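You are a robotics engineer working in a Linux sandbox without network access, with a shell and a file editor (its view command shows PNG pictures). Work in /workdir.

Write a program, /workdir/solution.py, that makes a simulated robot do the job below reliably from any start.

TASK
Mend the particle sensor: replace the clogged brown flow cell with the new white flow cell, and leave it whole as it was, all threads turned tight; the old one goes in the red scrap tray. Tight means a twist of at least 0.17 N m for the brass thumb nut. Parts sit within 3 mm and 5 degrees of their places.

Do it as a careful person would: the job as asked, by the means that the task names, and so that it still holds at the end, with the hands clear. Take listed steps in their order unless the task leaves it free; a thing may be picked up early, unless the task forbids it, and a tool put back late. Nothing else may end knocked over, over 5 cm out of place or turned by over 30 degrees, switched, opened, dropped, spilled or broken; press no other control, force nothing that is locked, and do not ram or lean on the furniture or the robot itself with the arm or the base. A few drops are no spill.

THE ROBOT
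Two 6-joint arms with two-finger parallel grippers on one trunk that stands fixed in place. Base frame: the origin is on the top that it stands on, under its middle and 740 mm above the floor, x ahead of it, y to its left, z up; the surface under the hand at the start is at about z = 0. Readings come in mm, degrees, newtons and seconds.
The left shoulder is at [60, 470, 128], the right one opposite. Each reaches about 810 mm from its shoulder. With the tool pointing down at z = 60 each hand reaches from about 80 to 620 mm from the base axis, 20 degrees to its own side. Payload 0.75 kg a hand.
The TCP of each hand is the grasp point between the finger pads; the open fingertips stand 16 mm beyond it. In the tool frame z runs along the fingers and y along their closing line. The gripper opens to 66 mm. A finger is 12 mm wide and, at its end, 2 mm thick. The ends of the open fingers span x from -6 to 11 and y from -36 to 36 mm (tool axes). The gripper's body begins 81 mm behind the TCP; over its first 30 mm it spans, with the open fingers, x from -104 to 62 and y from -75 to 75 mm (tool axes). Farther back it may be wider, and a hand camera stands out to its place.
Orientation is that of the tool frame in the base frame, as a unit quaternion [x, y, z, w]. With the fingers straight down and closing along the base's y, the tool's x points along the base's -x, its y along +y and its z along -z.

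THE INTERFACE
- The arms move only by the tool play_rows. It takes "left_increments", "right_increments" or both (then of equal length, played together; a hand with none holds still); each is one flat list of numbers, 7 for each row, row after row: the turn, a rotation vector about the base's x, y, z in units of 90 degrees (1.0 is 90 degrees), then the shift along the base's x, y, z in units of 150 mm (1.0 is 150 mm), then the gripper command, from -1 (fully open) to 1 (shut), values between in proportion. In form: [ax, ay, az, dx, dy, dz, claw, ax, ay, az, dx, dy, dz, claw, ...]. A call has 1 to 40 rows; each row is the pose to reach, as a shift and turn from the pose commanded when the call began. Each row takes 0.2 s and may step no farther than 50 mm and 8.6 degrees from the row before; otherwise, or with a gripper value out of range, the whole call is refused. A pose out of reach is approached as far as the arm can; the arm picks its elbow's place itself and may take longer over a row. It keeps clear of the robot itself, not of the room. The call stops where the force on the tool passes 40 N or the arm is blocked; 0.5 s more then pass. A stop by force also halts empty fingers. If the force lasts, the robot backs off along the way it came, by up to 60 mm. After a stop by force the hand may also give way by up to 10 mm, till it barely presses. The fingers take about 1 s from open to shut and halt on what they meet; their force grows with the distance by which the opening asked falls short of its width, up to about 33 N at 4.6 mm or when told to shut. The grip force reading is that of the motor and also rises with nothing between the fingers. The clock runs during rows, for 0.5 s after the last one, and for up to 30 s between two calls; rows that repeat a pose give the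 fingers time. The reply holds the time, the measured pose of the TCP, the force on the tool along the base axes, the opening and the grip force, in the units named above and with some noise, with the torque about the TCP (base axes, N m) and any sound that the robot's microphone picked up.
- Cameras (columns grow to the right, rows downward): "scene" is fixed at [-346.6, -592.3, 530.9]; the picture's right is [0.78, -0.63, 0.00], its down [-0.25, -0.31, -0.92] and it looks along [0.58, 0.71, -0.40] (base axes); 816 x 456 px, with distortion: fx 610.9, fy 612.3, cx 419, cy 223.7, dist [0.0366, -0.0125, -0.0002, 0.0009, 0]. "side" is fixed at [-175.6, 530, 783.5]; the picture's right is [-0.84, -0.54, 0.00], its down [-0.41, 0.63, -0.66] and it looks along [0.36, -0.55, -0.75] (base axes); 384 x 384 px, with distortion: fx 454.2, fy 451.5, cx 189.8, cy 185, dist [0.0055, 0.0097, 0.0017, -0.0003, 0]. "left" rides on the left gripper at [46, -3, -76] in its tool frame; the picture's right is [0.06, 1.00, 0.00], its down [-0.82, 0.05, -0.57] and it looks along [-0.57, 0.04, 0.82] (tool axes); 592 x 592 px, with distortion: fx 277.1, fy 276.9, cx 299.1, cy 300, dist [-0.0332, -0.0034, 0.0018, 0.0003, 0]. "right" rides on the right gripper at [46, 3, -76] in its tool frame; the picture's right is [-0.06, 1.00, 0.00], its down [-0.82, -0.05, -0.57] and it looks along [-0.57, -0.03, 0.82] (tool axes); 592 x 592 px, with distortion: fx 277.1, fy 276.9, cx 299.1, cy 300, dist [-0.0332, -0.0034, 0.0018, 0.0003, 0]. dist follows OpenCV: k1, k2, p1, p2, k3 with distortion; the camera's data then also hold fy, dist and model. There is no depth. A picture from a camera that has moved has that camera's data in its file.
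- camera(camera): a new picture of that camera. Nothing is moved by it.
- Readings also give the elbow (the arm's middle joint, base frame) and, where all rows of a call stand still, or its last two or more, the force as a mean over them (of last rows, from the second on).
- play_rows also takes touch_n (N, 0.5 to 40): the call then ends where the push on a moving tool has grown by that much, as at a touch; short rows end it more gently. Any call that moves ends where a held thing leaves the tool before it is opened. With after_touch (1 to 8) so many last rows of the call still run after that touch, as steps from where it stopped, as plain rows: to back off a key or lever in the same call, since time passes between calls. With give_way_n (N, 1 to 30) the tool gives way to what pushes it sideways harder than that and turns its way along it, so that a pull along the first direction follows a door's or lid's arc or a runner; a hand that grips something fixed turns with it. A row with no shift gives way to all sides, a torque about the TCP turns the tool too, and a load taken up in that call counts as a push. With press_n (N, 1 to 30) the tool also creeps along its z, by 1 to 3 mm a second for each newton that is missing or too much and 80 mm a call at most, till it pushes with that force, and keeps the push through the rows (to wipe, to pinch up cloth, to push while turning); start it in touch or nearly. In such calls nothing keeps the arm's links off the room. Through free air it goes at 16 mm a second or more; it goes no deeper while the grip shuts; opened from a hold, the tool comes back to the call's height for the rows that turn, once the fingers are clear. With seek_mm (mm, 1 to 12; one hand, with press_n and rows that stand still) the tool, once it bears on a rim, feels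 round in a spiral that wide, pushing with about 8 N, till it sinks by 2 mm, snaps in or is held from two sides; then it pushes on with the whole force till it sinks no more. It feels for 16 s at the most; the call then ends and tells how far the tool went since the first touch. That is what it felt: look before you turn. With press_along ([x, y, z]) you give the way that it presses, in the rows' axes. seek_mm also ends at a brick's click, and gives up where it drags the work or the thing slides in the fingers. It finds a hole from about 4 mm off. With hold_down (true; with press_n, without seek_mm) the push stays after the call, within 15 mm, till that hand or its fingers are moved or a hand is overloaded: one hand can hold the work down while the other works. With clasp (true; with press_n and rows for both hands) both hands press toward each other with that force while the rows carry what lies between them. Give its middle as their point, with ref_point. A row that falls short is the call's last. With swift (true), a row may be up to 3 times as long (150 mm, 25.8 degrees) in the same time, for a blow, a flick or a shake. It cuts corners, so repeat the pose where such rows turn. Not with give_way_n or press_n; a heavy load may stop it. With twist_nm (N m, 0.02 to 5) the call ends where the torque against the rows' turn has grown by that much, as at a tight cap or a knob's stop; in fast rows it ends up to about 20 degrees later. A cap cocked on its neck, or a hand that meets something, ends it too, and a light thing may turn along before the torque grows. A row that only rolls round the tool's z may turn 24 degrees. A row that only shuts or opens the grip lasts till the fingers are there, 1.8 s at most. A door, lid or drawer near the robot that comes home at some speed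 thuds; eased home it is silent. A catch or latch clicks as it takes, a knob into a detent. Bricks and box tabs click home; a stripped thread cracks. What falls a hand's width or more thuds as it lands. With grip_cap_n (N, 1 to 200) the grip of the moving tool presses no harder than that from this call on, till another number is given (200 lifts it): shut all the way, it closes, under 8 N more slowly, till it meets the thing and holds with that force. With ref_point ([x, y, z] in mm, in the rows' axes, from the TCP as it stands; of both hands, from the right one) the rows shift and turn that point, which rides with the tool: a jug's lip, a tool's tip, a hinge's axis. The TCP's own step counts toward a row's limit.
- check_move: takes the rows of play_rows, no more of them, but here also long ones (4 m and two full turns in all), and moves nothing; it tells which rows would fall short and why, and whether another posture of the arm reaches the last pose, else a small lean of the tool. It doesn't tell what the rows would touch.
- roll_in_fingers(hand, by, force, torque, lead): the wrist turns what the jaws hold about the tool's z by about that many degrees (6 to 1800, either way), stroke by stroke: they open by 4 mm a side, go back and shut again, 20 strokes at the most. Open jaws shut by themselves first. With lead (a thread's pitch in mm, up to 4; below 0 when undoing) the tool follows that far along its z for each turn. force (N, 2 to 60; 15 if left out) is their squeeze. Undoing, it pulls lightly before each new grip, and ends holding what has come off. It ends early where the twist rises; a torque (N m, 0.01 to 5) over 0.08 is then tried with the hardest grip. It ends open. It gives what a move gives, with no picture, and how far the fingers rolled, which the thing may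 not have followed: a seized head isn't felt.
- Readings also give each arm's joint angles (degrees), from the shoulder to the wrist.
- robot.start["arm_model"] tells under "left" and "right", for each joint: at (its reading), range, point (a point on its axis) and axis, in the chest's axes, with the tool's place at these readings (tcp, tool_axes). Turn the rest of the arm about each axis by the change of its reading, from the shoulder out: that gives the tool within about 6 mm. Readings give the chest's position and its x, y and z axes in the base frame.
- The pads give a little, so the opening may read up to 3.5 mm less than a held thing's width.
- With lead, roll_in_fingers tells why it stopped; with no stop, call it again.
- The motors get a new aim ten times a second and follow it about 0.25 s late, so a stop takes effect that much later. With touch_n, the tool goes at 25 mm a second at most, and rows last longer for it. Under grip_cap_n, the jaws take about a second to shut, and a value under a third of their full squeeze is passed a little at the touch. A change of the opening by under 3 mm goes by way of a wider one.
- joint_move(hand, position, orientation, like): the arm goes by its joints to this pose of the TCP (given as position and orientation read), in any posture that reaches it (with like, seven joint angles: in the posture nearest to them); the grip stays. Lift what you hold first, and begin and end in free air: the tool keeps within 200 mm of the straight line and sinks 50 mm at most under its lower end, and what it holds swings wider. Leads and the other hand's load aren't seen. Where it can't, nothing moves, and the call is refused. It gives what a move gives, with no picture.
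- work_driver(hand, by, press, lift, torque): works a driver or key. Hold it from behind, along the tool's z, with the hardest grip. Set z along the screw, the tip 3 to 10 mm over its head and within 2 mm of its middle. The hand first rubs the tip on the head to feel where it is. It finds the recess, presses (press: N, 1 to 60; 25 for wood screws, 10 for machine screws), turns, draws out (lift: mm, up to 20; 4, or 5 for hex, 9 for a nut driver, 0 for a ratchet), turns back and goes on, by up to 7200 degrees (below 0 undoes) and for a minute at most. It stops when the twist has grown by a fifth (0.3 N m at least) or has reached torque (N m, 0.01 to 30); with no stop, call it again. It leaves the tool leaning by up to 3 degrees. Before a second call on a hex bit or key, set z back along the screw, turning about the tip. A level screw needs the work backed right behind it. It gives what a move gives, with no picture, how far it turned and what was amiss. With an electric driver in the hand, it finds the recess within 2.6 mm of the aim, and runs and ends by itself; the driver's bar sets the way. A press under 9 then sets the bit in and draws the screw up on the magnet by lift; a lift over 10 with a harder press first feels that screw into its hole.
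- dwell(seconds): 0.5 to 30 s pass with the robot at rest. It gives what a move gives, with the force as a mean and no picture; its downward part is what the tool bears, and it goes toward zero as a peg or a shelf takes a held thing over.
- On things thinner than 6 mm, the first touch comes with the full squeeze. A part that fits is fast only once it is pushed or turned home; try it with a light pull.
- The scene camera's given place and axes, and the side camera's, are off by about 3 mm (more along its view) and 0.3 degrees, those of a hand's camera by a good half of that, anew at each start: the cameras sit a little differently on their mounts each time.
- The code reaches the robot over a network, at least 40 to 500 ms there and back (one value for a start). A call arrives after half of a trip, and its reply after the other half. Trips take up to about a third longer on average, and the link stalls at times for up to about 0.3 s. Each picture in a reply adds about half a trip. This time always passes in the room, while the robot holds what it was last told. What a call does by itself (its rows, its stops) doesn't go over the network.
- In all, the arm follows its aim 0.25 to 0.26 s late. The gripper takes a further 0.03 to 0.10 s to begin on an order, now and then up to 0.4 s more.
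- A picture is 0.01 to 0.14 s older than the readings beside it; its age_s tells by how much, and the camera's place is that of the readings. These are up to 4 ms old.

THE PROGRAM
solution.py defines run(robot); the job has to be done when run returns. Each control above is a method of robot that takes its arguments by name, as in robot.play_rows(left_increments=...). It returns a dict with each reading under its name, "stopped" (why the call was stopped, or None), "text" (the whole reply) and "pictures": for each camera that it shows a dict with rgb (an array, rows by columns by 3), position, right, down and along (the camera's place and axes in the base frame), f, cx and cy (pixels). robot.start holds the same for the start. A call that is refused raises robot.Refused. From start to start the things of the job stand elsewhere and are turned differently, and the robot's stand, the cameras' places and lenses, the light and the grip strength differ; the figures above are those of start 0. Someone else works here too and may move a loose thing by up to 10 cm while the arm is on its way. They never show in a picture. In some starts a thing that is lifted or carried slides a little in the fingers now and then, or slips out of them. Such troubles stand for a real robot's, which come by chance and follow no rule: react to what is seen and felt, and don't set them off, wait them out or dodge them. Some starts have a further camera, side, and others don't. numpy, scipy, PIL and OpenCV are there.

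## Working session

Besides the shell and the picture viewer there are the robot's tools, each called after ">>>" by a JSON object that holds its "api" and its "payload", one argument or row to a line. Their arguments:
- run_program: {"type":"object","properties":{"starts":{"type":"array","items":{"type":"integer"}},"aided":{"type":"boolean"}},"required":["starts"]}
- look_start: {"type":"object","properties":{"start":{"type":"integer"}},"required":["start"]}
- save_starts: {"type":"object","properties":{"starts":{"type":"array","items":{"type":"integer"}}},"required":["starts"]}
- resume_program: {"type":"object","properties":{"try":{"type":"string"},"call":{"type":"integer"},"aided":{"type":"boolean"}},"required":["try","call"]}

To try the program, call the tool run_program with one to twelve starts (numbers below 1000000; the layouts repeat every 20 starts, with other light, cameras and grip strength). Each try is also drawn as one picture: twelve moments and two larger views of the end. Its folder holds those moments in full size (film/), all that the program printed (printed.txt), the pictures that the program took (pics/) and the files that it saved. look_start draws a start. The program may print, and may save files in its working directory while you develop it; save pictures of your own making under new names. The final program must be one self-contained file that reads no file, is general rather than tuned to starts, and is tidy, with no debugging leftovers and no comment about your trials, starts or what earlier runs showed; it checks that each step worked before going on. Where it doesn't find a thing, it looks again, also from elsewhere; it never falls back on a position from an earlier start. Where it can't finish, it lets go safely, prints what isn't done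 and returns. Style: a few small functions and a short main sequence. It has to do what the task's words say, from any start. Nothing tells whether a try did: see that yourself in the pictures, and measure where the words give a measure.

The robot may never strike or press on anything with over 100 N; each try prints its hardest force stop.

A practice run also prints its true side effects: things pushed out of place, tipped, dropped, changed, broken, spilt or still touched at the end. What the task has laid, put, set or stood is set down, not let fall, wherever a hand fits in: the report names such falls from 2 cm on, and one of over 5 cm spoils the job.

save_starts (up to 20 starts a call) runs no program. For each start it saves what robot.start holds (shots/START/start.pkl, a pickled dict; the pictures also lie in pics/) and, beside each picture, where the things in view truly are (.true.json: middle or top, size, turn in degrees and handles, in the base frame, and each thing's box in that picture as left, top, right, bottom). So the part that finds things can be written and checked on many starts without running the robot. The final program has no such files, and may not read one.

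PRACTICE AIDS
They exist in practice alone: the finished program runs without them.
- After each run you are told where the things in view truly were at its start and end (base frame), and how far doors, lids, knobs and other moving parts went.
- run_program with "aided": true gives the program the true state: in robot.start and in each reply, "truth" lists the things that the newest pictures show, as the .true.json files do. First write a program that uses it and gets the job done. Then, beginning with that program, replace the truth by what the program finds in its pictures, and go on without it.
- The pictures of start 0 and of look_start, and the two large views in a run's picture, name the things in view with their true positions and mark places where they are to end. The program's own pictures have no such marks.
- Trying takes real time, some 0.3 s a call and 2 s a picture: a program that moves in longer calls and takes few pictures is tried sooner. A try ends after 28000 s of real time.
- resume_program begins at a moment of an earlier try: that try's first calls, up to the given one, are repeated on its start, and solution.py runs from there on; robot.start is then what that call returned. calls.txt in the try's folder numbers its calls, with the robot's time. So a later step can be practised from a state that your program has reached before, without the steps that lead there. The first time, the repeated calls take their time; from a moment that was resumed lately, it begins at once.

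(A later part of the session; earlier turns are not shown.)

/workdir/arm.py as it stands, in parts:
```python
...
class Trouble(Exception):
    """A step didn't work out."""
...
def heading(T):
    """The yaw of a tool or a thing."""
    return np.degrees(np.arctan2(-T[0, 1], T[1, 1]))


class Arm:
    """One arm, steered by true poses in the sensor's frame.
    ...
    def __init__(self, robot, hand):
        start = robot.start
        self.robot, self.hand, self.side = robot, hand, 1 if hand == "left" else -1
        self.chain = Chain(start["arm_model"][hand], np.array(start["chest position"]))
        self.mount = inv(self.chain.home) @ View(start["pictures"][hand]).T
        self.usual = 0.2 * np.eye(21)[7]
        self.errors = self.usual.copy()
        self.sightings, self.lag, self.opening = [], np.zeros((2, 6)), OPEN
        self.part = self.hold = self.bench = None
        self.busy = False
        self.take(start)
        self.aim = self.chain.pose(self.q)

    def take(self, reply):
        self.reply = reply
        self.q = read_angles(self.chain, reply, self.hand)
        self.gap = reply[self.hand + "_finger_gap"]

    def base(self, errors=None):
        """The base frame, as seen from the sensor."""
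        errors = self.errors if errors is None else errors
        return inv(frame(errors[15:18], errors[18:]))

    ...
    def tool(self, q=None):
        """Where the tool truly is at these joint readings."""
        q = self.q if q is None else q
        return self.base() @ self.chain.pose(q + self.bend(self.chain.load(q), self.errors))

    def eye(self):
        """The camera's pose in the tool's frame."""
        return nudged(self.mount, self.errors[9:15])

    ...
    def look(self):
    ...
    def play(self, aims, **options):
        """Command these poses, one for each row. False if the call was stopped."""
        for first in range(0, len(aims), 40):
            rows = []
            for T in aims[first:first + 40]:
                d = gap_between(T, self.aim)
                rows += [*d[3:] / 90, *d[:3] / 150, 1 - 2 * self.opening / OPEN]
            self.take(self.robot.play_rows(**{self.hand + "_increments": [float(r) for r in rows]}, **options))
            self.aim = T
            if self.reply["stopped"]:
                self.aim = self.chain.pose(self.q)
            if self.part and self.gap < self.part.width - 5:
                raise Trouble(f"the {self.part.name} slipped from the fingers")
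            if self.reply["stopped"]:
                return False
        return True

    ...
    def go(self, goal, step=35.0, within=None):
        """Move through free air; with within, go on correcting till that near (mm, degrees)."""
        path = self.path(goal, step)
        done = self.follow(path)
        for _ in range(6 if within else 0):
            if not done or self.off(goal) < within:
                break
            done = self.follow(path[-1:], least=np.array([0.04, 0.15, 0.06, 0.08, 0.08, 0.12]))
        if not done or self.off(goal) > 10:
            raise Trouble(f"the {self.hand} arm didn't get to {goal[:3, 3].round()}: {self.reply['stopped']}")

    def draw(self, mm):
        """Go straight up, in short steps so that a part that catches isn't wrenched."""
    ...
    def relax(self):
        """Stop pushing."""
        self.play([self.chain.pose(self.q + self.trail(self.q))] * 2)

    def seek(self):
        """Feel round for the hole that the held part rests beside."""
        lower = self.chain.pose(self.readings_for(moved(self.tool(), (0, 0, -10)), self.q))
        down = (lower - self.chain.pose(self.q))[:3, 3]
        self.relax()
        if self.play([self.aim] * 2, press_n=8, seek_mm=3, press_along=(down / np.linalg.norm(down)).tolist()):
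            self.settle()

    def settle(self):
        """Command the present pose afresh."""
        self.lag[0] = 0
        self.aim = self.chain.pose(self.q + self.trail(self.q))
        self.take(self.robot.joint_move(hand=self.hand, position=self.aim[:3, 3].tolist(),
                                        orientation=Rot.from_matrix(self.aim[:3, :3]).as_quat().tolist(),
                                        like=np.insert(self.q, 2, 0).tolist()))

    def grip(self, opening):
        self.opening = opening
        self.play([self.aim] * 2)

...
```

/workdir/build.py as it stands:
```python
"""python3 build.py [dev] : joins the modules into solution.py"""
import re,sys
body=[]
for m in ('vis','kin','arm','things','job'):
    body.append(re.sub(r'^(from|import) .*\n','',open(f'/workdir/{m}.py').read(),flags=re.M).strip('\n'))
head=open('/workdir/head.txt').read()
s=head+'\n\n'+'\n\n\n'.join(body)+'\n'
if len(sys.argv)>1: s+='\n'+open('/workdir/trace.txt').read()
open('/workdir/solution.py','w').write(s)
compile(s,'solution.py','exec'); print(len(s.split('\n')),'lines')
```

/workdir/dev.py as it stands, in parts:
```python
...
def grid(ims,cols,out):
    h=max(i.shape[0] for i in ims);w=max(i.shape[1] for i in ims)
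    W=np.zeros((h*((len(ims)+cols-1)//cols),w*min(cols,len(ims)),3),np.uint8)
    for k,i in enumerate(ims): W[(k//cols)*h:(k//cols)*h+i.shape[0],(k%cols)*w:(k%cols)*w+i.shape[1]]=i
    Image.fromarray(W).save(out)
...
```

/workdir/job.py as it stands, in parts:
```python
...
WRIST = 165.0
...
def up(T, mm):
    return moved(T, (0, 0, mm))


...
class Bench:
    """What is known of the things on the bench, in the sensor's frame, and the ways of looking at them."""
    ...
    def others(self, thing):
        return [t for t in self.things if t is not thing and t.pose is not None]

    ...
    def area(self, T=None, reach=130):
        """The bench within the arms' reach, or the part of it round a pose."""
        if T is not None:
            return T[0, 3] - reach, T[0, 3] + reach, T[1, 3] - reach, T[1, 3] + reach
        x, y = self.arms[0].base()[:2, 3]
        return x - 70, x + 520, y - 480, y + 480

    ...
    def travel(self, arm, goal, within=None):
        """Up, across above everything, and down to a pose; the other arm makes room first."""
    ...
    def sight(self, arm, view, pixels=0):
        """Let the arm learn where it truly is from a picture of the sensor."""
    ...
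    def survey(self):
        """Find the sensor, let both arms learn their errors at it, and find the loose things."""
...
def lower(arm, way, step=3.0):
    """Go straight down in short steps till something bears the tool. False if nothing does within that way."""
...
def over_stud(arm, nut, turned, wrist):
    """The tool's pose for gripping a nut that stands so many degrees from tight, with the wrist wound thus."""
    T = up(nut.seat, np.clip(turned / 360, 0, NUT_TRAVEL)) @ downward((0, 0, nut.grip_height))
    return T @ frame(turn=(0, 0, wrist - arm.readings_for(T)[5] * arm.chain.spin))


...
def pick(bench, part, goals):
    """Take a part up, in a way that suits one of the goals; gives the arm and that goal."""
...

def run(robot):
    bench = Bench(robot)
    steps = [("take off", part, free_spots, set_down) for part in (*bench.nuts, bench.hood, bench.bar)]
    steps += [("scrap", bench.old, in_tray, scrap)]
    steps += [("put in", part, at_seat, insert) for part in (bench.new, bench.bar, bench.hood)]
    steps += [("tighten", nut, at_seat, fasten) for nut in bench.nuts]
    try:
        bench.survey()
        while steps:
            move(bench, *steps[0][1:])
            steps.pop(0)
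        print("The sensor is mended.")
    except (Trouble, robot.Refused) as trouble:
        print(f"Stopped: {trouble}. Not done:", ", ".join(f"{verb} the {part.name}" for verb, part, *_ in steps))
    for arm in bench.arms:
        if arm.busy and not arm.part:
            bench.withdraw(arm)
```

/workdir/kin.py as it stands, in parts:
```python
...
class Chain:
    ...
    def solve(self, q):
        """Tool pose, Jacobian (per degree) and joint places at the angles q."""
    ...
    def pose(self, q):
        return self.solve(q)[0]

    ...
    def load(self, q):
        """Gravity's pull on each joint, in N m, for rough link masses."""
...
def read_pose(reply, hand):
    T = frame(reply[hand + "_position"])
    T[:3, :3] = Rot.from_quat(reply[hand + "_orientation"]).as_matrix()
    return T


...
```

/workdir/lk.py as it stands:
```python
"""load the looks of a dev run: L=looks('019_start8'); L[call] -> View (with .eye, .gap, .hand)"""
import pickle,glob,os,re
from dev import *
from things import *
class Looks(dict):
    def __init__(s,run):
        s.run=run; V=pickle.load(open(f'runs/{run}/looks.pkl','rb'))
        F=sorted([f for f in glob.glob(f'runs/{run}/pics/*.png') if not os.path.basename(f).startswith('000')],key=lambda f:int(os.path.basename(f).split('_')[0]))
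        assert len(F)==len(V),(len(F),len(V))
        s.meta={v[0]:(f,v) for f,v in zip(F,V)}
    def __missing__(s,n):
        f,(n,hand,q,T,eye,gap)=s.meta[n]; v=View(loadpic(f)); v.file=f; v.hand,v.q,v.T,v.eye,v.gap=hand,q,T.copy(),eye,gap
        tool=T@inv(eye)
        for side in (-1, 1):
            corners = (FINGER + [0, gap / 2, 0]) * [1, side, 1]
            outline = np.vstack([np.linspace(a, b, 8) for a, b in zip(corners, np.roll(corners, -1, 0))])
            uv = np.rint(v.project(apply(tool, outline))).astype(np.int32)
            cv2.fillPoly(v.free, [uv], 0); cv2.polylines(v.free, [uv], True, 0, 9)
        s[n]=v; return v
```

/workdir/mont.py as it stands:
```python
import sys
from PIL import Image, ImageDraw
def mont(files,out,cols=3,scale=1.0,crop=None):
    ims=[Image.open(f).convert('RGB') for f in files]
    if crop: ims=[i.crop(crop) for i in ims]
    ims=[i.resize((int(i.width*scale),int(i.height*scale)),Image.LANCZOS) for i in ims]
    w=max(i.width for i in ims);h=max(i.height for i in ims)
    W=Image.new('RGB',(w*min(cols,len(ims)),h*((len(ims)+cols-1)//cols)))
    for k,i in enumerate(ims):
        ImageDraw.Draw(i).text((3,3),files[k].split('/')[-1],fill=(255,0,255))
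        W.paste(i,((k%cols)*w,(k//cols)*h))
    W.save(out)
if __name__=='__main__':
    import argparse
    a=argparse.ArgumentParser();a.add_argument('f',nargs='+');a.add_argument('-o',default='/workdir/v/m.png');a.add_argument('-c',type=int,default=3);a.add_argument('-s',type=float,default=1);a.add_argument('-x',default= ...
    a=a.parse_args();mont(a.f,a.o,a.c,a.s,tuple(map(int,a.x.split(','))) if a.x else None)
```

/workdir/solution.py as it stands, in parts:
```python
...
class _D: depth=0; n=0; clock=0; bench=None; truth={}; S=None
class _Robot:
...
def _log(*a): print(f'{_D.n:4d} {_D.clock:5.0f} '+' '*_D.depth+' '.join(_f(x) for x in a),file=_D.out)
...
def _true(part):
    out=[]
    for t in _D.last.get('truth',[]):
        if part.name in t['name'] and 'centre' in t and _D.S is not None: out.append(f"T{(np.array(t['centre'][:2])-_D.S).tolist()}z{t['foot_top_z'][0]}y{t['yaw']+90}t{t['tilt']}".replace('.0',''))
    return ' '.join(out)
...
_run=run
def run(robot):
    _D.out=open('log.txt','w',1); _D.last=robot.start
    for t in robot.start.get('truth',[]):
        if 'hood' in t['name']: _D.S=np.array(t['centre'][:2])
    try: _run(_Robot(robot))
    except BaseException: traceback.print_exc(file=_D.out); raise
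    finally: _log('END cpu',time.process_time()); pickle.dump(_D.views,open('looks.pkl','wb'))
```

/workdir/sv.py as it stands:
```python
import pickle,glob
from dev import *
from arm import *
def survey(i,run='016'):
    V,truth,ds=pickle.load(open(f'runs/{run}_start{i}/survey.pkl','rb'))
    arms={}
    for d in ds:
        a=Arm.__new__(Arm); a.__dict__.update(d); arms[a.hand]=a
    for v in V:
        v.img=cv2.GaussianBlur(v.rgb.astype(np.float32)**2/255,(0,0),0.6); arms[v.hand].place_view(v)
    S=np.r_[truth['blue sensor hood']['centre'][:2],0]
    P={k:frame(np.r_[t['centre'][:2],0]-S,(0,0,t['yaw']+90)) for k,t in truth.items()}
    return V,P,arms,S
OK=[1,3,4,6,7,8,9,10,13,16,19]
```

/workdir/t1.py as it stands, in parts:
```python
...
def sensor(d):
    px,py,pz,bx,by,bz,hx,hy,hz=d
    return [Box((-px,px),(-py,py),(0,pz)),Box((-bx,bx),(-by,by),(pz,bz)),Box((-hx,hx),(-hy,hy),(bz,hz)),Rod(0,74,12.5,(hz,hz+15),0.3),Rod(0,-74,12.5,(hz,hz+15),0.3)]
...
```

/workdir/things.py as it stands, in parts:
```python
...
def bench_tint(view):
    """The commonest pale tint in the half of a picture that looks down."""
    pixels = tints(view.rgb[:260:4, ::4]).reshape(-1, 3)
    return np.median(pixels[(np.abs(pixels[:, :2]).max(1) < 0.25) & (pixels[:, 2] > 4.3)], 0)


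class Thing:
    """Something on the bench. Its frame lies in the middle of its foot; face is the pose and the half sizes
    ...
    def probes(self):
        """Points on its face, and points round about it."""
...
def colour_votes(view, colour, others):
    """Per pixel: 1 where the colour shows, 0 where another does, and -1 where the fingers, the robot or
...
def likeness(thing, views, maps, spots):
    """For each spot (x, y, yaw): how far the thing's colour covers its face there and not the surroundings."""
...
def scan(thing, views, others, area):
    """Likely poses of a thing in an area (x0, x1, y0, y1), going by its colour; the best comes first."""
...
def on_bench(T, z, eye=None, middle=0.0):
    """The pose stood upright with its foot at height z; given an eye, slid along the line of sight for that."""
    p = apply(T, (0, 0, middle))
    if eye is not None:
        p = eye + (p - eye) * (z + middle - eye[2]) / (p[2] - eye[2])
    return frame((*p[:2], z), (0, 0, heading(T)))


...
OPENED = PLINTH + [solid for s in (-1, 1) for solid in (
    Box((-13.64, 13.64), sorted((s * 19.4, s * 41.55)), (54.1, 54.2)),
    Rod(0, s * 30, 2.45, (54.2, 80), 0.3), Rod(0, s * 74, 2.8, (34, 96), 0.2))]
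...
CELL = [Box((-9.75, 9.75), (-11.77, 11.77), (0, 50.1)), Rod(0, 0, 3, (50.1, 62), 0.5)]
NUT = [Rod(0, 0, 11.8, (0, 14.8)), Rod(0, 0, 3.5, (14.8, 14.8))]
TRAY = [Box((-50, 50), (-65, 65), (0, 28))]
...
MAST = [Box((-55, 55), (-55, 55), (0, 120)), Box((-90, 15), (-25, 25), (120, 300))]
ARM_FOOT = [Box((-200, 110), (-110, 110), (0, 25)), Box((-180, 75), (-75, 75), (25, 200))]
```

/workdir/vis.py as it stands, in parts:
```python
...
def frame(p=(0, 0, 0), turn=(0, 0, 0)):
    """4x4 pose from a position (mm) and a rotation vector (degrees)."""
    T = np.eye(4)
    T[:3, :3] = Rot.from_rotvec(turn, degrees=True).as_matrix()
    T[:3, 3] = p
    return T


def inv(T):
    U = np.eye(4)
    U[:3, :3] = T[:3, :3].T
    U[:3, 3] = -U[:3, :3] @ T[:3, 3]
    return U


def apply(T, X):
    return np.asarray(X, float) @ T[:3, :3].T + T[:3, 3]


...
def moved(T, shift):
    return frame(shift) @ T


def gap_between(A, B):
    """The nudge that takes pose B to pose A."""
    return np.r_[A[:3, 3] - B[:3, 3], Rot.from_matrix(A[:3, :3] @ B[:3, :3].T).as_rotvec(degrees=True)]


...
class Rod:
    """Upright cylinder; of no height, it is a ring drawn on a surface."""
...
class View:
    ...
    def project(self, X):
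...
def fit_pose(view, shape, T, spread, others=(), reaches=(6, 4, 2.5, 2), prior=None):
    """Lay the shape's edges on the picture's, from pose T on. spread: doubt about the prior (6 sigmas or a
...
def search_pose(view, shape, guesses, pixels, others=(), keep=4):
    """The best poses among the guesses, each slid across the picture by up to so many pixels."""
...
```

```bash
cd /workdir && python3 - <<'E'
s=open('things.py').read()
s=s.replace('NUT = [Rod(0, 0, 11.8, (0, 14.8)), Rod(0, 0, 3.5, (14.8, 14.8))]','NUT = [Rod(0, 0, 12.1, (1, 14)), Rod(0, 0, 11.4, (15, 15)), Rod(0, 0, 3.5, (15, 15))]')
open('things.py','w').write(s)
s=open('arm.py').read()
s=s.replace('''            if self.reply["stopped"]:
                self.aim = self.chain.pose(self.q)
            if self.part and self.gap < self.part.width - 5:
                raise Trouble(f"the {self.part.name} slipped from the fingers")
            if self.reply["stopped"]:
                return False
''','''            self.stop = self.reply["stopped"]
            if self.stop:
                self.settle()
            if self.part and self.gap < self.part.width - 5:
                raise Trouble(f"the {self.part.name} slipped from the fingers")
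            if self.stop:
                return False
''')
s=s.replace("{self.reply['stopped']}","{self.stop}")
s=s.replace("self.part = self.hold = self.bench = None","self.part = self.hold = self.bench = self.stop = None")
s=s.replace('''        self.lag[0] = 0
        self.aim''','''        self.aim''')
open('arm.py','w').write(s)
s=open('trace.txt').read()
s=s.replace('''def run(robot):
''','''_follow=Arm.follow; _D.fol=[]
def _fw(a,path,free=True,**k):
    q0,lag,aim=a.q.copy(),a.lag.copy(),a.aim.copy(); r=_follow(a,path,free,**k)
    _D.fol.append((_D.n,a.hand,q0,np.array(path),free,k,lag,aim,a.aim.copy(),a.q.copy(),r,a.reply[a.hand+'_ft_force'])); return r
Arm.follow=_fw
def _resume(robot):
    import json
    cfg=json.load(open('/workdir/resume.json')); r=_Robot(robot); now=r.start
    r.start=pickle.load(open(f"/workdir/shots/{cfg['start']}/start.pkl",'rb'))
    b=Bench(r); _D.n,_D.S,(arms,poses)=pickle.load(open(f"/workdir/runs/{cfg['run']}/state{cfg['call']}.pkl",'rb'))
    b.things+=[Thing("arm",ARM_FOOT),Thing("arm",ARM_FOOT),Thing("mast",MAST)]; b.sensor.shape=OPENED
    for a,d in zip(b.arms,arms): a.__dict__.update(d); a.take(now) if 'left_joint angles' in now else None
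    for t,p in zip(b.things,poses): t.pose=p
    exec(open('/workdir/'+cfg['code']).read(),_G); experiment(r,b)
def run(robot):
''').replace('''    try: _run(_Robot(robot))''','''    try: _run(_Robot(robot)) if robot.start.get('clock',0)<1 else _resume(robot)''').replace('''pickle.dump(_D.views,open('looks.pkl','wb'))''','''pickle.dump(_D.views,open('looks.pkl','wb')); pickle.dump(_D.fol,open('fol.pkl','wb'))''')
open('trace.txt','w').write(s)
E
cat > e1.py <<'E'
def on_plane(bench,arm,nut,guess):
    view=bench.look(arm); bench.sight(arm,view); view.free[:]=1
    G=on_bench(search_pose(view,nut.shape,[guess],10)[0],88,view.T[:3,3],15)
    T,share,_=fit_pose(view,nut.shape,G,(3,3,0.02,0.02,0.02,1),(),(4,3,2,2))
    _log('on_plane',T,share,_true(nut)); return T
def square_up(bench,arm,nut,goal):
    spot=moved(goal,(0,-0.5*goal[1,3],0))
    bench.travel(arm,up(spot,16)@inv(nut.held))
    arm.go(up(spot,7)@inv(nut.held),step=12)
    lower(arm,18)
    arm.relax(); T=on_bench(arm.tool()@nut.held,88); arm.part=None; nut.pose=T
    arm.grip(nut.width+9)
    nut.pose=on_plane(bench,arm,nut,T)
    arm.go(nut.pose@up(arm.hold,-1),within=0.8)
    arm.grip(0)
    nut.pose=on_plane(bench,arm,nut,nut.pose)
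    arm.part,nut.held=nut,inv(arm.tool())@nut.pose
    _log('held',gap_between(nut.held@arm.hold,np.eye(4)))
    arm.go(up(arm.tool(),15),step=12)
def experiment(robot,bench):
    nut=bench.nuts[0]
    arm,goal=pick(bench,nut,at_seat)
    goal=over_stud(arm,nut,0,-WRIST+8)@inv(arm.hold)
    square_up(bench,arm,nut,goal)
    for k,(dx,dy) in enumerate([(0,0),(1.5,0),(0,-2),(-2.5,0),(0,2.5),(0,0),(2,-2)]):
        _log('== trial',dx,dy)
        g=moved(goal,(dx,dy,0))
        arm.go(up(g,14)@inv(nut.held),step=12)
        bench.sight(arm,bench.look(arm)); _log('seen',nut.pose,_true(nut))
        arm.go(up(g,10.5)@inv(nut.held),step=12,within=0.7)
        lower(arm,12,2)
        arm.seek(); _log(arm.stop,_D.last.get('text','')[:0])
        bench.look(arm); _log('after',nut.pose,_true(nut))
        arm.draw(10)
        bench.look(arm); _log('lifted',nut.pose,_true(nut))
        t=[t for t in _D.last['truth'] if 'thumb' in t['name'] and t['foot_top_z'][0]>50][0]
        if t['tilt']>2: square_up(bench,arm,nut,goal)
E
ls runs/019_start8/*.pkl; echo '{"run":"019_start8","start":8,"call":354,"code":"e1.py"}' > resume.json; grep "move thumb at_seat" runs/019_start8/log.txt; python3 build.py dev
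```

```text
runs/019_start8/looks.pkl
runs/019_start8/state153.pkl
runs/019_start8/state183.pkl
runs/019_start8/state212.pkl
runs/019_start8/state243.pkl
runs/019_start8/state282.pkl
runs/019_start8/state320.pkl
runs/019_start8/state354.pkl
runs/019_start8/state40.pkl
runs/019_start8/state97.pkl
 354   705 move thumb at_seat fasten cpu 68.67
1330 lines
```

>>> {"api": "resume_program", "payload": {
  "try": "019_start8",
  "call": 354,
  "aided": true
}}

```text
start 8: the program crashed; ended at 1073 s after 179 calls; force stops 0; side effects: none; picture: runs/020_start8/film.png
truly, at the start (base frame, mm): white flow cell middle [323.0, -52.0, 31.0], turned -30.0 degrees; blue sensor hood middle [195.0, 0.0, 59.0], turned -90.0 degrees; brass thumb nut middle [195.0, 74.0, 95.0], turned -90.0 degrees; brass thumb nut middle [195.0, -74.0, 95.0], turned -90.0 degrees; scrap top [106.0, 201.0, 4.0], turned -70.0 degrees; sensor leaflet middle [479.0, 62.0, 133.0], turned -92.0 degrees; red scrap tray middle [106.0, 201.0, 14.0], turned -70.0 degrees; sealed swab carton middle [555.0, 450.0, 28.0], turned -85.0 degrees
truly, at the end (base frame, mm): white flow cell middle [195.0, 0.0, 49.0], turned -90.0 degrees; blue sensor hood middle [196.0, 1.0, 59.0], turned -90.0 degrees; brass thumb nut middle [234.0, 184.0, 8.0], turned -46.0 degrees; brass thumb nut middle [197.0, -37.0, 96.0], turned 35.0 degrees; clogged brown flow cell middle [100.0, 203.0, 35.0], turned -70.0 degrees; scrap top [106.0, 201.0, 4.0], turned -70.0 degrees; red scrap tray middle [106.0, 201.0, 14.0], turned -70.0 degrees; sensor leaflet middle [479.0, 62.0, 133.0], turned -92.0 degrees; sealed swab carton middle [555.0, 450.0, 28.0], turned -85.0 degrees
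Traceback (most recent call last):
  File "solution.py", line 1327, in run
    try: _run(_Robot(robot)) if robot.start.get('clock',0)<1 else _resume(robot)
                                                                  ~~~~~~~^^^^^^^
  File "solution.py", line 1322, in _resume
    exec(open('/workdir/'+cfg['code']).read(),_G); experiment(r,b)
                                                   ~~~~~~~~~~^^^^^
  File "<string>", line 37, in experiment
  File "<string>", line 19, in square_up
  File "solution.py", line 1265, in g
    try: r=f(*a,**k)
           ~^^^^^^^^
  File "solution.py", line 516, in go
    done = self.follow(path)
  File "solution.py", line 1311, in _fw
    q0,lag,aim=a.q.copy(),a.lag.copy(),a.aim.copy(); r=_follow(a,path,free,**k)
                                                       ~~~~~~~^^^^^^^^^^^^^^^^^
  File "solution.py", line 503, in follow
    done = self.play(aims[1:] + aims[-1:] * 3 + [self.chain.pose(at + self.trail(at))] * free, **options)
  File "solution.py", line 472, in play
    raise Trouble(f"the {self.part.name} slipped from the fingers")
<run_path>.Trouble: the thumb nut slipped from the fingers
```

```bash
cd /workdir; sed 's/T\[[34][0-9], 18[0-9]\][^ ]* *//' runs/020_start8/log.txt | grep -v -E "sight:|recognise|^ *File|^    " | cut -c1-170 | sed 's/stopped in row . (right hand)//; s/; the commanded.*//' | tail -n +12 | head -110
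```

```text
 370   738 go: R tool[-0.5 -38.2 133.5]y-131 off [-0.6 0. -2. -0.3 0.1 -0.2] 
 371   739 go: R tool[-0.5 -38.2 124.1]y-131 off [-0.6 0.1 -1.8 -0.1 0.1 0.3] 
 372   741 go: R tool[-0.5 -38.2 115.1]y-131 off [-0.3 0.2 -1. -0.1 0.1 -0.2] 
 377   748 lower: True [1.2 -34.9 85.5 -0.1 -0.7 139. ] [-0.3 -0.2 14.7] T[3, -34]z87y124t5
 380   751 sighted: R [0.3 -0.3 -0.7 0.1 0.2 -0. ]
 380   751 on_plane [3.1 -33.8 88. 0. 0. 139.1] 0.73 T[3, -34]z88y124t0
 381   754 go: R tool[3.1 -33.8 106.5]y-131 off [0.5 -0.1 1.5 0.1 -0.1 -0. ] 0.80
 383   756 sighted: R [0.1 0. -0.6 -0.2 -0. 0. ]
 383   756 on_plane [3.8 -34.5 88. 0. 0. 139.3] 0.70 T[4, -34]z88y125t0
 383   756 held [-0.8 -0.3 0.6 0.1 -0.2 -0.2]
 384   759 go: R tool[4.6 -34.2 123.1]y-131 off [0.5 -0.4 1.2 0. -0.1 0.1] 
 384   759 == trial 0 0
 385   762 go: R tool[0.7 -73.6 122.1]y-131 off [0.7 1.1 -1. 0.3 -0.2 0. ] 
 386   762 sighted: R [0.1 -0.2 -0.7 0.1 -0. 0. ]
 386   762 seen [1.8 -73.3 100.9 -0.2 -0.4 139.3] T[2, -73]z101y125t0
 387   765 go: R tool[0.7 -73.6 118.6]y-131 off [0.3 -0.5 -0.1 -0.1 -0. 0. ] 0.70
 391   771 lower: True [-1.3 -74.1 93.9 0.2 -0.3 139.5] [-1.1 0.3 13.2] T[0, -74]z94y126t0
 394   790 seek: [-1.1 -73.7 92.6 -0.3 -3.1 138.2] [-0.4 0.9 1. ] T[0, -74]z94y124t0
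 394   790 None 
 395   790 after [-0.1 -74. 92.5 -0.4 -3. 138.1] T[0, -74]z94y124t0
 397   793 draw: tool[0.8 -74.2 123.2]y-132 [-0.1 1.3 -3.5]
 398   793 lifted [1.6 -74.3 103.2 -0.4 -3.4 138.2] T[2, -74]z105y124t0
 398   793 == trial 1.50 0
 399   795 go: R tool[2.2 -73.6 122.1]y-131 off [0.3 -0.6 0.1 -0. 0.1 -0.2] 
 400   795 sighted: R [-0.1 -0.1 -0.7 0. 0. -0. ]
 400   795 seen [2.4 -75. 102. -0.1 0.1 139. ] T[3, -75]z103y124t2
 402   800 go: R tool[2.2 -73.6 118.6]y-131 off [0.1 0.1 0.6 0.2 -0.1 -0.1] 0.70
 407   808 lower: True [2.1 -73. 94.4 -0.2 -0.8 139.3] [-1.1 -4.3 11.9] T[3, -73]z95y125t2
 410   827 seek: [2.9 -68.6 91.3 -0. -3. 140.9] [-0.3 1.7 -0.5] T[4, -69]z90y125t19
 410   827 None 
 411   827 after [4.1 -69.1 91. -0.2 -2.9 140.9] T[4, -69]z90y125t19
 413   830 draw: tool[5.3 -69.3 122.3]y-129 [0.1 0.6 -3.1]
 414   830 lifted [6. -69.8 102.3 -0.6 -2.9 141.1] T[6, -70]z101y125t19
 415   832 go: R tool[6.3 -70.1 133.5]y-129 off [-0.1 -0.2 1.1 -0.1 -0. 0.1] 
 416   834 go: R tool[0.7 -36.6 133.5]y-131 off [0.1 0.3 -1.2 -0.1 0.1 0.1] 
 417   836 go: R tool[0.7 -36.6 124.1]y-131 off [0.7 0.7 0.8 -0.1 -0. 0.1] 
 418   838 go: R tool[0.7 -36.6 115.1]y-131 off [-0.2 0.7 0. 0. -0. 0. ] 
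 422   844 lower: True [0.2 -36. 86.7 -0.1 -0.5 139.1] [0.3 1.2 11.2] T[1, -37]z85y123t21
 425   846 sighted: R [0.4 -0.5 -1. -0.2 -0.1 -0. ]
 425   846 on_plane [-1.4 -40.7 88. 0. 0. 139.7] 0.74 T[-1, -40]z88y124t0
 427   852 go: R tool[-1.4 -40.7 106.5]y-130 off [0.3 0.4 0.3 0. -0.1 -0.3] 0.80
 429   853 sighted: R [0. -0.1 -0.4 -0.2 0.2 0. ]
 429   853 on_plane [-1.2 -41. 88. 0. 0. 139.7] 0.69 T[-1, -41]z88y124t0
 429   853 held [-0.9 -0.3 -0.5 0.2 -0.2 -0.3]
 430   857 go: R tool[-0.4 -40.6 122. ]y-131 off [-0.6 -1.3 0.2 -0.1 -0.1 0.1] 
 430   857 == trial 0 -2
 431   859 go: R tool[0.9 -75.6 121. ]y-131 off [0.7 0.9 -0.8 0.1 -0.1 0. ] 
 432   859 sighted: R [0.3 -0. -0.6 0. -0.1 0. ]
 432   859 seen [1.8 -75.9 101.1 -0.3 0.1 139.3] T[2, -75]z101y124t0
 433   862 go: R tool[0.9 -75.6 117.5]y-131 off [-0.2 -0.7 -0.6 -0.1 -0. -0.1] 0.70
 436   867 lower: True [-0. -76.8 95.8 -0.2 -0. 139.2] [-1.5 -2. 12.6] T[1, -77]z96y124t0
 439   887 seek: [-1.1 -73.6 92.9 -1.8 -1.9 138.6] [-0.8 0.5 -1.8] T[0, -74]z94y123t0
 439   887 None 
 440   887 after [0.1 -74. 93. -1.8 -1.9 138.5] T[0, -74]z94y123t0
 442   890 draw: tool[1. -73.5 123.7]y-132 [-0.6 1.7 -3.5]
 443   890 lifted [1.6 -73.8 104.6 -1.8 -2.2 138.6] T[2, -74]z106y123t0
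 443   890 == trial -2.50 0
 444   892 go: R tool[-1.6 -73.6 121. ]y-131 off [0.7 0.1 0.2 0.1 0. 0.1] 
 445   892 sighted: R [0. -0.2 -0.8 -0.1 -0. 0. ]
 445   892 seen [-0.8 -74.4 102.1 -0.1 0. 139.2] T[0, -74]z103y124t2
 446   895 go: R tool[-1.6 -73.6 117.5]y-131 off [-0.6 -0.7 -0.5 -0.1 0.1 -0. ] 0.70
 451   902 lower: True [-1.8 -74.4 93.3 -0.2 -0.1 139.2] [0.2 -3.5 13.4] T[0, -74]z94y123t0
 454   922 seek: [-1.6 -74. 92.9 -0.4 -2.7 138.7] [-0.7 -1.3 -1.9] T[0, -74]z94y124t1
 454   922 None 
 455   922 after [-0.8 -74.5 92.6 -0.5 -2.6 138.7] T[0, -74]z94y124t1
 457   925 draw: tool[-0.2 -74. 123.3]y-132 [0.5 0.1 -3. ]
 458   925 lifted [0.3 -74.1 104.4 -0.5 -2.9 138.8] T[1, -74]z105y124t1
 458   925 == trial 0 2.50
 459   927 go: R tool[0.9 -71.1 121. ]y-131 off [0.3 0.3 0.4 -0.1 -0. 0.3] 
 460   927 sighted: R [0.2 -0.1 -0.6 -0. -0.1 0. ]
 460   927 seen [1.3 -71.6 102.5 -0.2 0.2 139.4] T[2, -71]z103y125t2
 461   930 go: R tool[0.9 -71.1 117.5]y-131 off [-0.1 0.4 -0. -0. 0.1 -0.4] 0.70
 465   936 lower: True [0.5 -70. 94.5 -0. -0.1 138.8] [-0.9 -0.4 11.1] T[2, -70]z96y124t2
 467   947 !!  : it sank and bears again, or is held from two sides
 468   948 seek: [-3. -63. 89. -0.4 -1.7 138.7] [0.7 1.8 -1. ] T[-2, -63]z89y124t10
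 468   948 : it sank and bears again, or is held from two sides
 469   948 after [-2.1 -63.4 89.2 -0.5 -1.7 138.8] T[-2, -63]z89y124t10
 471   951 draw: tool[-1.8 -63.1 119.1]y-131 [0.4 1.3 -2.4]
 472   951 lifted [-1.5 -63.4 100. -0.5 -2.1 138.8] T[-1, -63]z100y124t9
 473   953 go: R tool[-1. -63.4 133.5]y-132 off [-0.1 1.4 1. 0.2 -0.1 0.1] 
 474   955 go: R tool[0.9 -36.6 133.5]y-131 off [0.5 -1.5 -0.2 -0.1 -0.1 0.1] 
 475   956 go: R tool[0.9 -36.6 123. ]y-131 off [-0.6 0.4 0.5 -0. 0.2 0. ] 
 476   958 go: R tool[0.9 -36.6 114. ]y-131 off [-0.2 -0.6 -0.7 -0.1 -0.1 -0. ] 
 480   964 lower: True [0.2 -36. 86.9 -0.1 -0.6 139.1] [-1.5 -2.1 13.2] T[1, -36]z86y124t11
 483   967 sighted: R [0.2 -0.3 -0.8 -0.1 -0.1 0. ]
 483   967 on_plane [-0.1 -37.5 88. 0. 0. 139.3] 0.74 T[0, -37]z88y124t0
 484   970 go: R tool[-0.1 -37.5 106.5]y-131 off [-0.2 0.5 0.4 0.1 -0.1 -0.1] 0.80
 486   972 sighted: R [0.3 -0.5 -0.7 -0.1 -0. 0. ]
 486   972 on_plane [-0.1 -37.7 88. 0. 0. 139.3] 0.70 T[0, -37]z88y124t0
 486   972 held [-0.9 -0.5 -0.3 0.1 -0.2 -0.1]
 487   975 go: R tool[0.9 -37.4 122.2]y-131 off [-1.1 0.2 0.9 0.2 0.1 0. ] 
 487   975 == trial 0 0
 488   978 go: R tool[0.9 -73.6 121.2]y-131 off [-0.6 1.6 -0.4 -0. -0. -0.1] 
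 489   978 sighted: R [0.1 0.1 -0.6 0. -0. -0. ]
 489   978 seen [0.4 -72.5 101.5 -0.1 0. 139.1] T[1, -72]z102y124t0
 492   984 go: R tool[0.9 -73.6 117.7]y-131 off [0.4 -0.2 -0.8 -0.1 0.2 0.2] 0.70
 495   989 lower: True [0.6 -73.3 95.7 0.2 -0.2 139.4] [0.6 1.2 11.3] T[2, -73]z96y124t0
 498  1008 seek: [-0.7 -73. 93. 0.3 -3.5 139.6] [-0.6 1.3 -1.6] T[0, -74]z94y124t0
 498  1008 None 
 499  1008 after [0.1 -73.5 93.1 0.1 -3.5 139.6] T[0, -74]z94y124t0
 501  1012 draw: tool[1.2 -73.4 122.5]y-130 [0.5 1.8 -2.9]
 502  1012 lifted [1.6 -73.4 103.1 0.1 -4. 139.6] T[2, -74]z104y124t0
 502  1012 == trial 2 -2
 503  1014 go: R tool[2.9 -75.6 121.2]y-131 off [-0.5 -0.6 0.8 0. 0.1 0.2] 
 504  1014 sighted: R [-0. 0.1 -0.1 0.1 -0.1 -0. ]
 504  1014 seen [2.4 -77.1 102.9 -0.1 0. 139.4] T[3, -77]z103y124t3
 505  1017 go: R tool[2.9 -75.6 117.7]y-131 off [-0.5 -0.2 -0.3 -0. 0.1 -0.3] 0.70
 509  1023 lower: True [1.8 -74.9 95. 0. -0.4 138.9] [-1.1 -0.4 13.4] T[3, -76]z95y124t2
 512  1042 seek: [1.3 -72. 93. 1.6 -3. 139.5] [-0.1 -1. -1.2] T[2, -73]z92y125t11
 512  1042 None 
```

```bash
cd /workdir && tail -n 22 runs/020_start8/log.txt | grep -E "^ +[0-9]+ " | cut -c1-170; cat > t13.py <<'E'
from lk import *
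st=pickle.load(open('shots/8/start.pkl','rb'))
class Rb: start=st
for h in ('left','right'):
    a=Arm(Rb,h); print(h,gap_between(a.chain.home,read_pose(st,h)),a.q-a.chain.at,gap_between(a.mount,np.eye(4)), st['arm_model'][h]['tcp'],st[h+'_position'])
print({k:v for k,v in st['pictures']['right'].items() if k!='rgb'})
F=pickle.load(open('runs/020_start8/fol.pkl','rb')); Lk=pickle.load(open('runs/020_start8/looks.pkl','rb'))
fq={f[0]:f[9] for f in F}
for n,h,q,T,e,g in Lk:
    if n-1 in fq: print(n,gap_between(a.chain.pose(q),a.chain.pose(fq[n-1])),q-fq[n-1])
E
python3 t13.py | head -24
```

```text
 533  1073 END cpu 29.25
left [-0.2   0.    0.1   0.08  0.04  0.04] [-0.03  0.03 -0.02  0.02 -0.02 -0.02] [ 46.4   -3.44 -75.84 -28.07 -26.5   83.56] [309.7, 168.2, 124.4] [309.7, 168.2, 252.3]
right [-0.3  -0.2   0.1  -0.03  0.03 -0.09] [-0.    0.03 -0.03 -0.01 -0.03 -0.  ] [ 46.03   2.56 -74.95 -26.86 -28.58  90.15] [330.5, -123.2, 123.5] [330.6, -123.0, 251.4]
{'position': array([ 284.9, -119.9,  326.8]), 'right': array([ 0.05,  1.  , -0.01]), 'down': array([ 0.82, -0.04,  0.57]), 'along': array([ 0.57, -0.04, -0.82]), 'f': 277.1, 'cx': 299.1, 'cy': 300.0, 'fy': 276.9, 'dist': array([-0.03, -0.  ,  0.  ,  0.  ,  0.  ]), 'model': 'radial', 'age_s': 0.042}
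360 [ 0.11 -0.22 -0.24 -0.05  0.05 -0.06] [-0.05  0.04  0.    0.02  0.02 -0.  ]
362 [-0.01 -0.39  0.07 -0.   -0.03  0.01] [-0.01 -0.07  0.08 -0.04 -0.02  0.01]
367 [ 0.24 -0.21  0.22  0.03 -0.03  0.01] [-0.05 -0.06  0.03 -0.02 -0.01 -0.05]
386 [ 1.01 -0.56 -0.11 -0.1  -0.07  0.04] [-0.11  0.01  0.01 -0.09  0.05 -0.13]
398 [ 1.13 -0.55  0.03 -0.08 -0.11 -0.06] [-0.11 -0.01  0.01 -0.14  0.04 -0.01]
400 [ 0.63 -0.33 -0.1  -0.09 -0.11 -0.02] [-0.03  0.02  0.   -0.14  0.03  0.03]
414 [ 0.96 -0.79  0.04 -0.09 -0.13 -0.03] [-0.08 -0.05  0.07 -0.16  0.03 -0.  ]
432 [ 1.06 -0.72 -0.11 -0.19 -0.11  0.03] [-0.09  0.03 -0.02 -0.17  0.13 -0.07]
443 [ 0.89 -0.22  0.03 -0.04 -0.05 -0.  ] [-0.1   0.02 -0.03 -0.06  0.03 -0.08]
445 [ 1.01 -0.47 -0.11 -0.09 -0.08 -0.05] [-0.1   0.02 -0.01 -0.1   0.05 -0.03]
458 [ 0.96 -0.29  0.19 -0.05 -0.09 -0.01] [-0.09  0.01 -0.04 -0.1   0.06 -0.05]
460 [ 0.96 -0.3   0.08 -0.08 -0.09 -0.05] [-0.09  0.03 -0.05 -0.11  0.07 -0.01]
472 [ 0.78 -0.34 -0.08 -0.04 -0.03 -0.03] [-0.09  0.01  0.01 -0.04  0.02 -0.06]
489 [ 0.94 -0.13 -0.1  -0.06 -0.07 -0.03] [-0.09  0.06 -0.06 -0.08  0.04 -0.04]
502 [ 1.03 -0.58 -0.17 -0.07 -0.1  -0.04] [-0.1  -0.01  0.05 -0.12 -0.01 -0.03]
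504 [ 0.94 -0.51  0.12 -0.08 -0.11  0.01] [-0.08 -0.02  0.   -0.13  0.05 -0.06]
516 [ 1.13 -0.42 -0.04 -0.05 -0.13  0.02] [-0.1  -0.    0.01 -0.14 -0.01 -0.09]
```

```bash
cd /workdir && grep -E "^ +5[12][0-9] |^ +53[0-9] " runs/020_start8/log.txt | grep -v sight | sed 's/T\[[34][0-9], 18[0-9]\][^ ]* *//' | cut -c1-170; tail -5 runs/020_start8/calls.txt; ls runs/020_start8/film; python3 mont.py $(ls runs/020_start8/pics/*.png | tail -3) -c 3 -s 0.7
```

```text
 512  1042 seek: [1.3 -72. 93. 1.6 -3. 139.5] [-0.1 -1. -1.2] T[2, -73]z92y125t11
 512  1042 None 
 513  1042 after [2.4 -72.2 93.1 1.5 -3. 139.5] T[2, -73]z92y125t11
 515  1045 draw: tool[2.9 -71.5 122.4]y-131 [0.5 0.2 -4.5]
 516  1045 lifted [3. -71.4 103.1 1.7 -3.2 139.5] T[2, -73]z104y123t3
 517  1047 go: R tool[4. -71.9 133.5]y-131 off [-0.3 1.1 0.3 -0. -0. 0.1] 
 518  1049 go: R tool[0.9 -36.6 133.5]y-131 off [0. -0.3 -1.8 -0.3 0. 0.2] 
 519  1051 go: R tool[0.9 -36.6 123.2]y-131 off [-0.4 -0.2 0.4 0.1 0.1 0.1] 
 520  1053 go: R tool[0.9 -36.6 114.2]y-131 off [0.5 1.2 0.1 0.1 0. -0.3] 
 525  1060 lower: True [1. -34.6 86.3 -0. -0.7 138.9] [0.7 1.1 13.9] T[1, -37]z88y123t2
 528  1062 on_plane [0.2 -36.9 88. 0. 0. 139.3] 0.75 T[1, -37]z88y123t0
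 529  1066 go: R tool[0.2 -36.9 106.5]y-131 off [0.4 0.2 1.1 0.2 -0.1 -0. ] 0.80
 531  1068 on_plane [0.4 -37.6 88. 0. 0. 139.5] 0.63 T[1, -37]z88y123t0
 531  1068 held [-0.9 -0.4 -0. 0. -0.2 -0.3]
 532  1072 !!  stopped in row 6 (right hand): the held thing left the tool; the commanded pose is now the measured one
 533  1073 TROUBLE in go the thumb nut slipped from the fingers
 533  1073 END cpu 29.25
529 1066.3 s play_rows
530 1067.6 s play_rows
531 1067.7 s camera
532 1072.1 s play_rows
533 1073.0 s joint_move
00_0s.png
01_47s.png
02_98s.png
03_127s.png
04_185s.png
05_259s.png
06_357s.png
07_492s.png
08_679s.png
09_795s.png
10_933s.png
11_1073s.png
```

View /workdir/v/m.png

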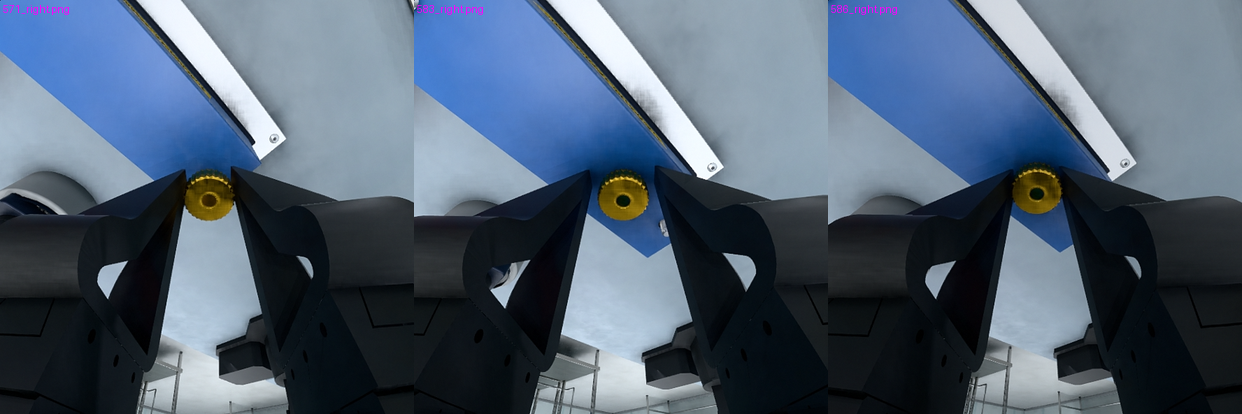

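```bash
cd /workdir && cat > t14.py <<'E'
from lk import *
st=pickle.load(open('shots/8/start.pkl','rb'))
class Rb: start=st
a=Arm(Rb,'right')
F=pickle.load(open('runs/020_start8/fol.pkl','rb'))
for n,h,q0,path,free,k,lag,aim0,aim1,q1,r,f in F:
    if h!='right' or not (384<n<410 or 429<n<437 or 444<n<452 or 488<n<496): continue
    d=path[-1]-q0; 
    print(n,'F' if free else '-',len(path),'want',d[:5],'short',(path[-1]-q1)[:5],'mm',gap_between(a.chain.pose(q1),a.chain.pose(path[-1]))[:3].round(1),'fz',f[2])
print(lag,a.chain.load(q1),q1); print(a.chain.solve(q1)[1][:3].round(1))
E
python3 t14.py | sed 's/  */ /g'
```

```text
385 F 6 want [-1.07 -7.09 11.12 0.11 -3.96] short [ 0.02 -0.08 -0.09 0.05 0.5 ] mm [ 0.7 1.2 -1. ] fz 0.5
387 F 1 want [ 0.13 0.1 0.33 0.14 -0.15] short [ 0.04 0.01 -0.03 0.03 -0.06] mm [ 0.3 -0.5 -0.1] fz -0.3
388 - 1 want [-0. 0.11 0.24 -0. -0.35] short [-0.01 0.09 -0.27 -0.03 0.07] mm [-0.5 -1. -0.7] fz 1.6
389 - 1 want [-0.01 0.21 -0.03 -0.03 -0.28] short [-0.17 0.11 0.03 -0.11 -0.01] mm [-1.5 0.7 0.9] fz -0.1
390 - 1 want [-0.17 0.22 0.27 -0.11 -0.35] short [-0.14 0.18 0.06 -0.19 -0.15] mm [-1.6 0.3 1.6] fz 10.1
391 - 1 want [-0.14 0.29 0.29 -0.19 -0.49] short [-0.14 0.42 0.1 -0.16 -0.22] mm [-1.5 0.3 3.5] fz 13.2
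396 - 1 want [ 0. -0.29 -0.59 0. 0.88] short [-0.08 0.13 -0.13 -0.15 0.23] mm [-1. 0.5 0.3] fz -3.1
397 - 1 want [-0.08 -0.15 -0.74 -0.15 1.11] short [ 0.13 0.18 -0.13 -0.14 0.29] mm [0.5 0.2 0.7] fz -3.5
399 F 1 want [-0.22 1.89 -2.53 0.5 3.22] short [ 0.09 0.09 -0.1 -0.05 -0.01] mm [ 0.3 -0.6 0.1] fz -0.2
401 F 1 want [ 0.12 0.26 0.32 0.09 -0.64] short [-0.12 0.14 -0.47 -0.03 0.22] mm [-1.4 -1.2 -1.3] fz -0.6
402 F 1 want [-0.12 0.14 -0.47 -0.03 0.22] short [-0.01 0.15 -0.1 0.04 0.18] mm [0.1 0.2 0.6] fz -2.2
403 - 1 want [-0. 0.11 0.24 -0. -0.35] short [ 0.01 -0.23 0.26 0.04 -0.26] mm [ 0.3 0.2 -0.4] fz 1.6
404 - 1 want [ 0.01 -0.12 0.49 0.04 -0.61] short [ 0.02 -0.11 0.32 0.02 -0.27] mm [0.4 0.5 0.8] fz -1.3
405 - 1 want [ 0.02 0. 0.56 0.02 -0.62] short [-0.02 0.17 0.05 0.1 -0.02] mm [0.3 0.2 1.5] fz 1.4
406 - 1 want [-0.02 0.28 0.29 0.1 -0.36] short [-0.03 0.28 0.26 0.12 -0.2 ] mm [0.4 0.6 3.4] fz 8.4
407 - 1 want [-0.03 0.4 0.49 0.12 -0.55] short [-0.04 0.39 0.5 0.14 -0.54] mm [0.4 0.7 5.4] fz 11.9
430 F 2 want [ 0. -0.73 -1.83 0. 2.56] short [-0.08 0.25 -0.35 0.13 0.06] mm [-0.6 -1.3 0.2] fz -2.0
431 F 5 want [-1.62 -5.83 8.97 0.13 -3.16] short [ 0.02 -0.18 0.11 0.06 0.16] mm [ 0.7 0.9 -0.8] fz -1.7
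433 F 1 want [ 0.11 -0.02 0.54 0.23 -0.57] short [-0.04 0.03 -0.16 0.08 0.02] mm [-0.2 -0.7 -0.6] fz -0.3
434 - 1 want [-0. 0.11 0.24 -0. -0.35] short [-0.01 0.08 -0.13 0.08 0.05] mm [ 0. -0.5 -0. ] fz 6.8
435 - 1 want [-0.01 0.19 0.11 0.08 -0.3 ] short [-0. 0.2 0.09 0.08 -0.23] mm [ 0.1 -0.3 1.9] fz 8.3
436 - 1 want [-0. 0.32 0.32 0.08 -0.58] short [-0.02 0.33 0.3 0.1 -0.48] mm [ 0.2 -0.1 4. ] fz 12.6
446 F 1 want [ 0.22 0.17 0.48 0.05 -0.64] short [-0. 0.06 -0.2 -0.1 0.05] mm [-0.6 -0.7 -0.5] fz -1.6
447 - 1 want [-0. 0.11 0.24 -0. -0.34] short [0. 0.05 0.02 0.05 0.04] mm [0.2 0.2 0.5] fz 1.2
448 - 1 want [ 0. 0.17 0.25 0.05 -0.31] short [ 0.03 -0.02 0.11 0.15 -0.05] mm [0.8 0.2 0.4] fz 1.7
449 - 1 want [ 0.03 0.09 0.34 0.15 -0.4 ] short [ 0.05 0. 0.27 0.23 -0.19] mm [1.3 0.3 1.4] fz 8.4
450 - 1 want [ 0.05 0.12 0.5 0.22 -0.54] short [ 0.05 0.11 0.51 0.22 -0.53] mm [1.3 0.4 3.4] fz 11.3
451 - 1 want [ 0.05 0.24 0.73 0.22 -0.88] short [ 0.05 0.31 0.63 0.23 -0.75] mm [1.3 0.3 5.4] fz 13.4
490 F 1 want [-0.07 -0.13 0.8 0.11 -0.69] short [ 0.09 0.23 -0.41 -0.05 0.34] mm [ 0.2 -1. -0.4] fz -0.5
491 F 1 want [ 0.09 0.23 -0.41 -0.05 0.34] short [-0.12 -0.08 -0. -0.04 -0.18] mm [-1.2 -0.3 -0.6] fz -0.7
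492 F 1 want [-0.12 -0.08 -0. -0.04 -0.18] short [ 0.12 -0.12 0.03 -0.12 -0.03] mm [ 0.4 -0.2 -0.8] fz -1.5
493 - 1 want [-0. 0.12 0.24 -0. -0.34] short [ 0.01 -0.01 0.15 0. -0.17] mm [0.1 0.1 0.7] fz 2.0
494 - 1 want [ 0.01 0.1 0.39 0. -0.52] short [-0.01 0.03 0.35 -0. -0.32] mm [0.2 0.7 2. ] fz 9.5
495 - 1 want [-0.01 0.15 0.59 -0. -0.67] short [-0. 0.27 0.4 -0.02 -0.35] mm [0.2 0.9 4. ] fz 11.3
[[-0.03 -0.1 -0. 0.03 -0.02 -0.1 ]
 [-0.1 -0.07 0.07 -0.09 -0.08 -0.06]] [ 0. 6.07 3.07 -0. -0.05 0. ] [ 74. 21.46 84.02 -2.4 73.13 -155.6 ]
[[-7.7 -0.1 -1.3 -3.2 -0.9 -0. ]
 [ 2.3 -0.4 -4.7 0.9 -3.4 0. ]
 [ 0. -8. -5.1 -0.1 -0.1 -0. ]]
```

```bash
cd /workdir && cat > t15.py <<'E'
from sv import *
from job import *
class Rb: Refused=Exception
ims=[]
for i in (6,10):
    V,P,arms,S=survey(i)
    r=Rb(); r.start=pickle.load(open(f'shots/{i}/start.pkl','rb')); b=Bench(r)
    for a in b.arms:
        W=[v for v in V if v.hand==a.hand]; t=bench_tint(W[0])
        for v in W: v.bench=t
        a.__dict__.update({k:v for k,v in arms[a.hand].__dict__.items()})
        b.things.append(Thing("arm", ARM_FOOT, pose=a.base() @ frame((60, a.side * 470, 0))))
    b.things.append(Thing("mast", MAST, pose=a.base())); b.sensor.shape=OPENED
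    sv=[v for v in V if v.tag=='survey']
    T=next(scan(b.leaflet,sv,b.others(b.leaflet),b.area()),None); G=P['sensor leaflet']@frame((-96.5,0,0))
    maps=[colour_votes(v,'white',b.others(b.leaflet)) for v in sv]
    print(likeness(b.leaflet,sv,maps,np.array([[*X[:2,3],heading(X)] for X in (T,G)])))
    for v,m in list(zip(sv,maps)):
        im=v.rgb.copy(); m=m[1:-1,1:-1]; im[m>0]=im[m>0]//2+np.array([0,127,0],np.uint8); im[m<0]//=3
        for X,c in ((T,(255,0,0)),(G,(0,0,255))):
            for p in v.project(apply(X,b.leaflet.probes()[0])): cv2.circle(im,tuple(p.astype(int).tolist()),4,c,-1)
        ims.append(cv2.resize(im,(300,300),interpolation=cv2.INTER_AREA))
grid(ims,6,'v/m.png')
E
python3 t15.py
```

```text
[0.59 0.73]
[0.63 0.75]
```

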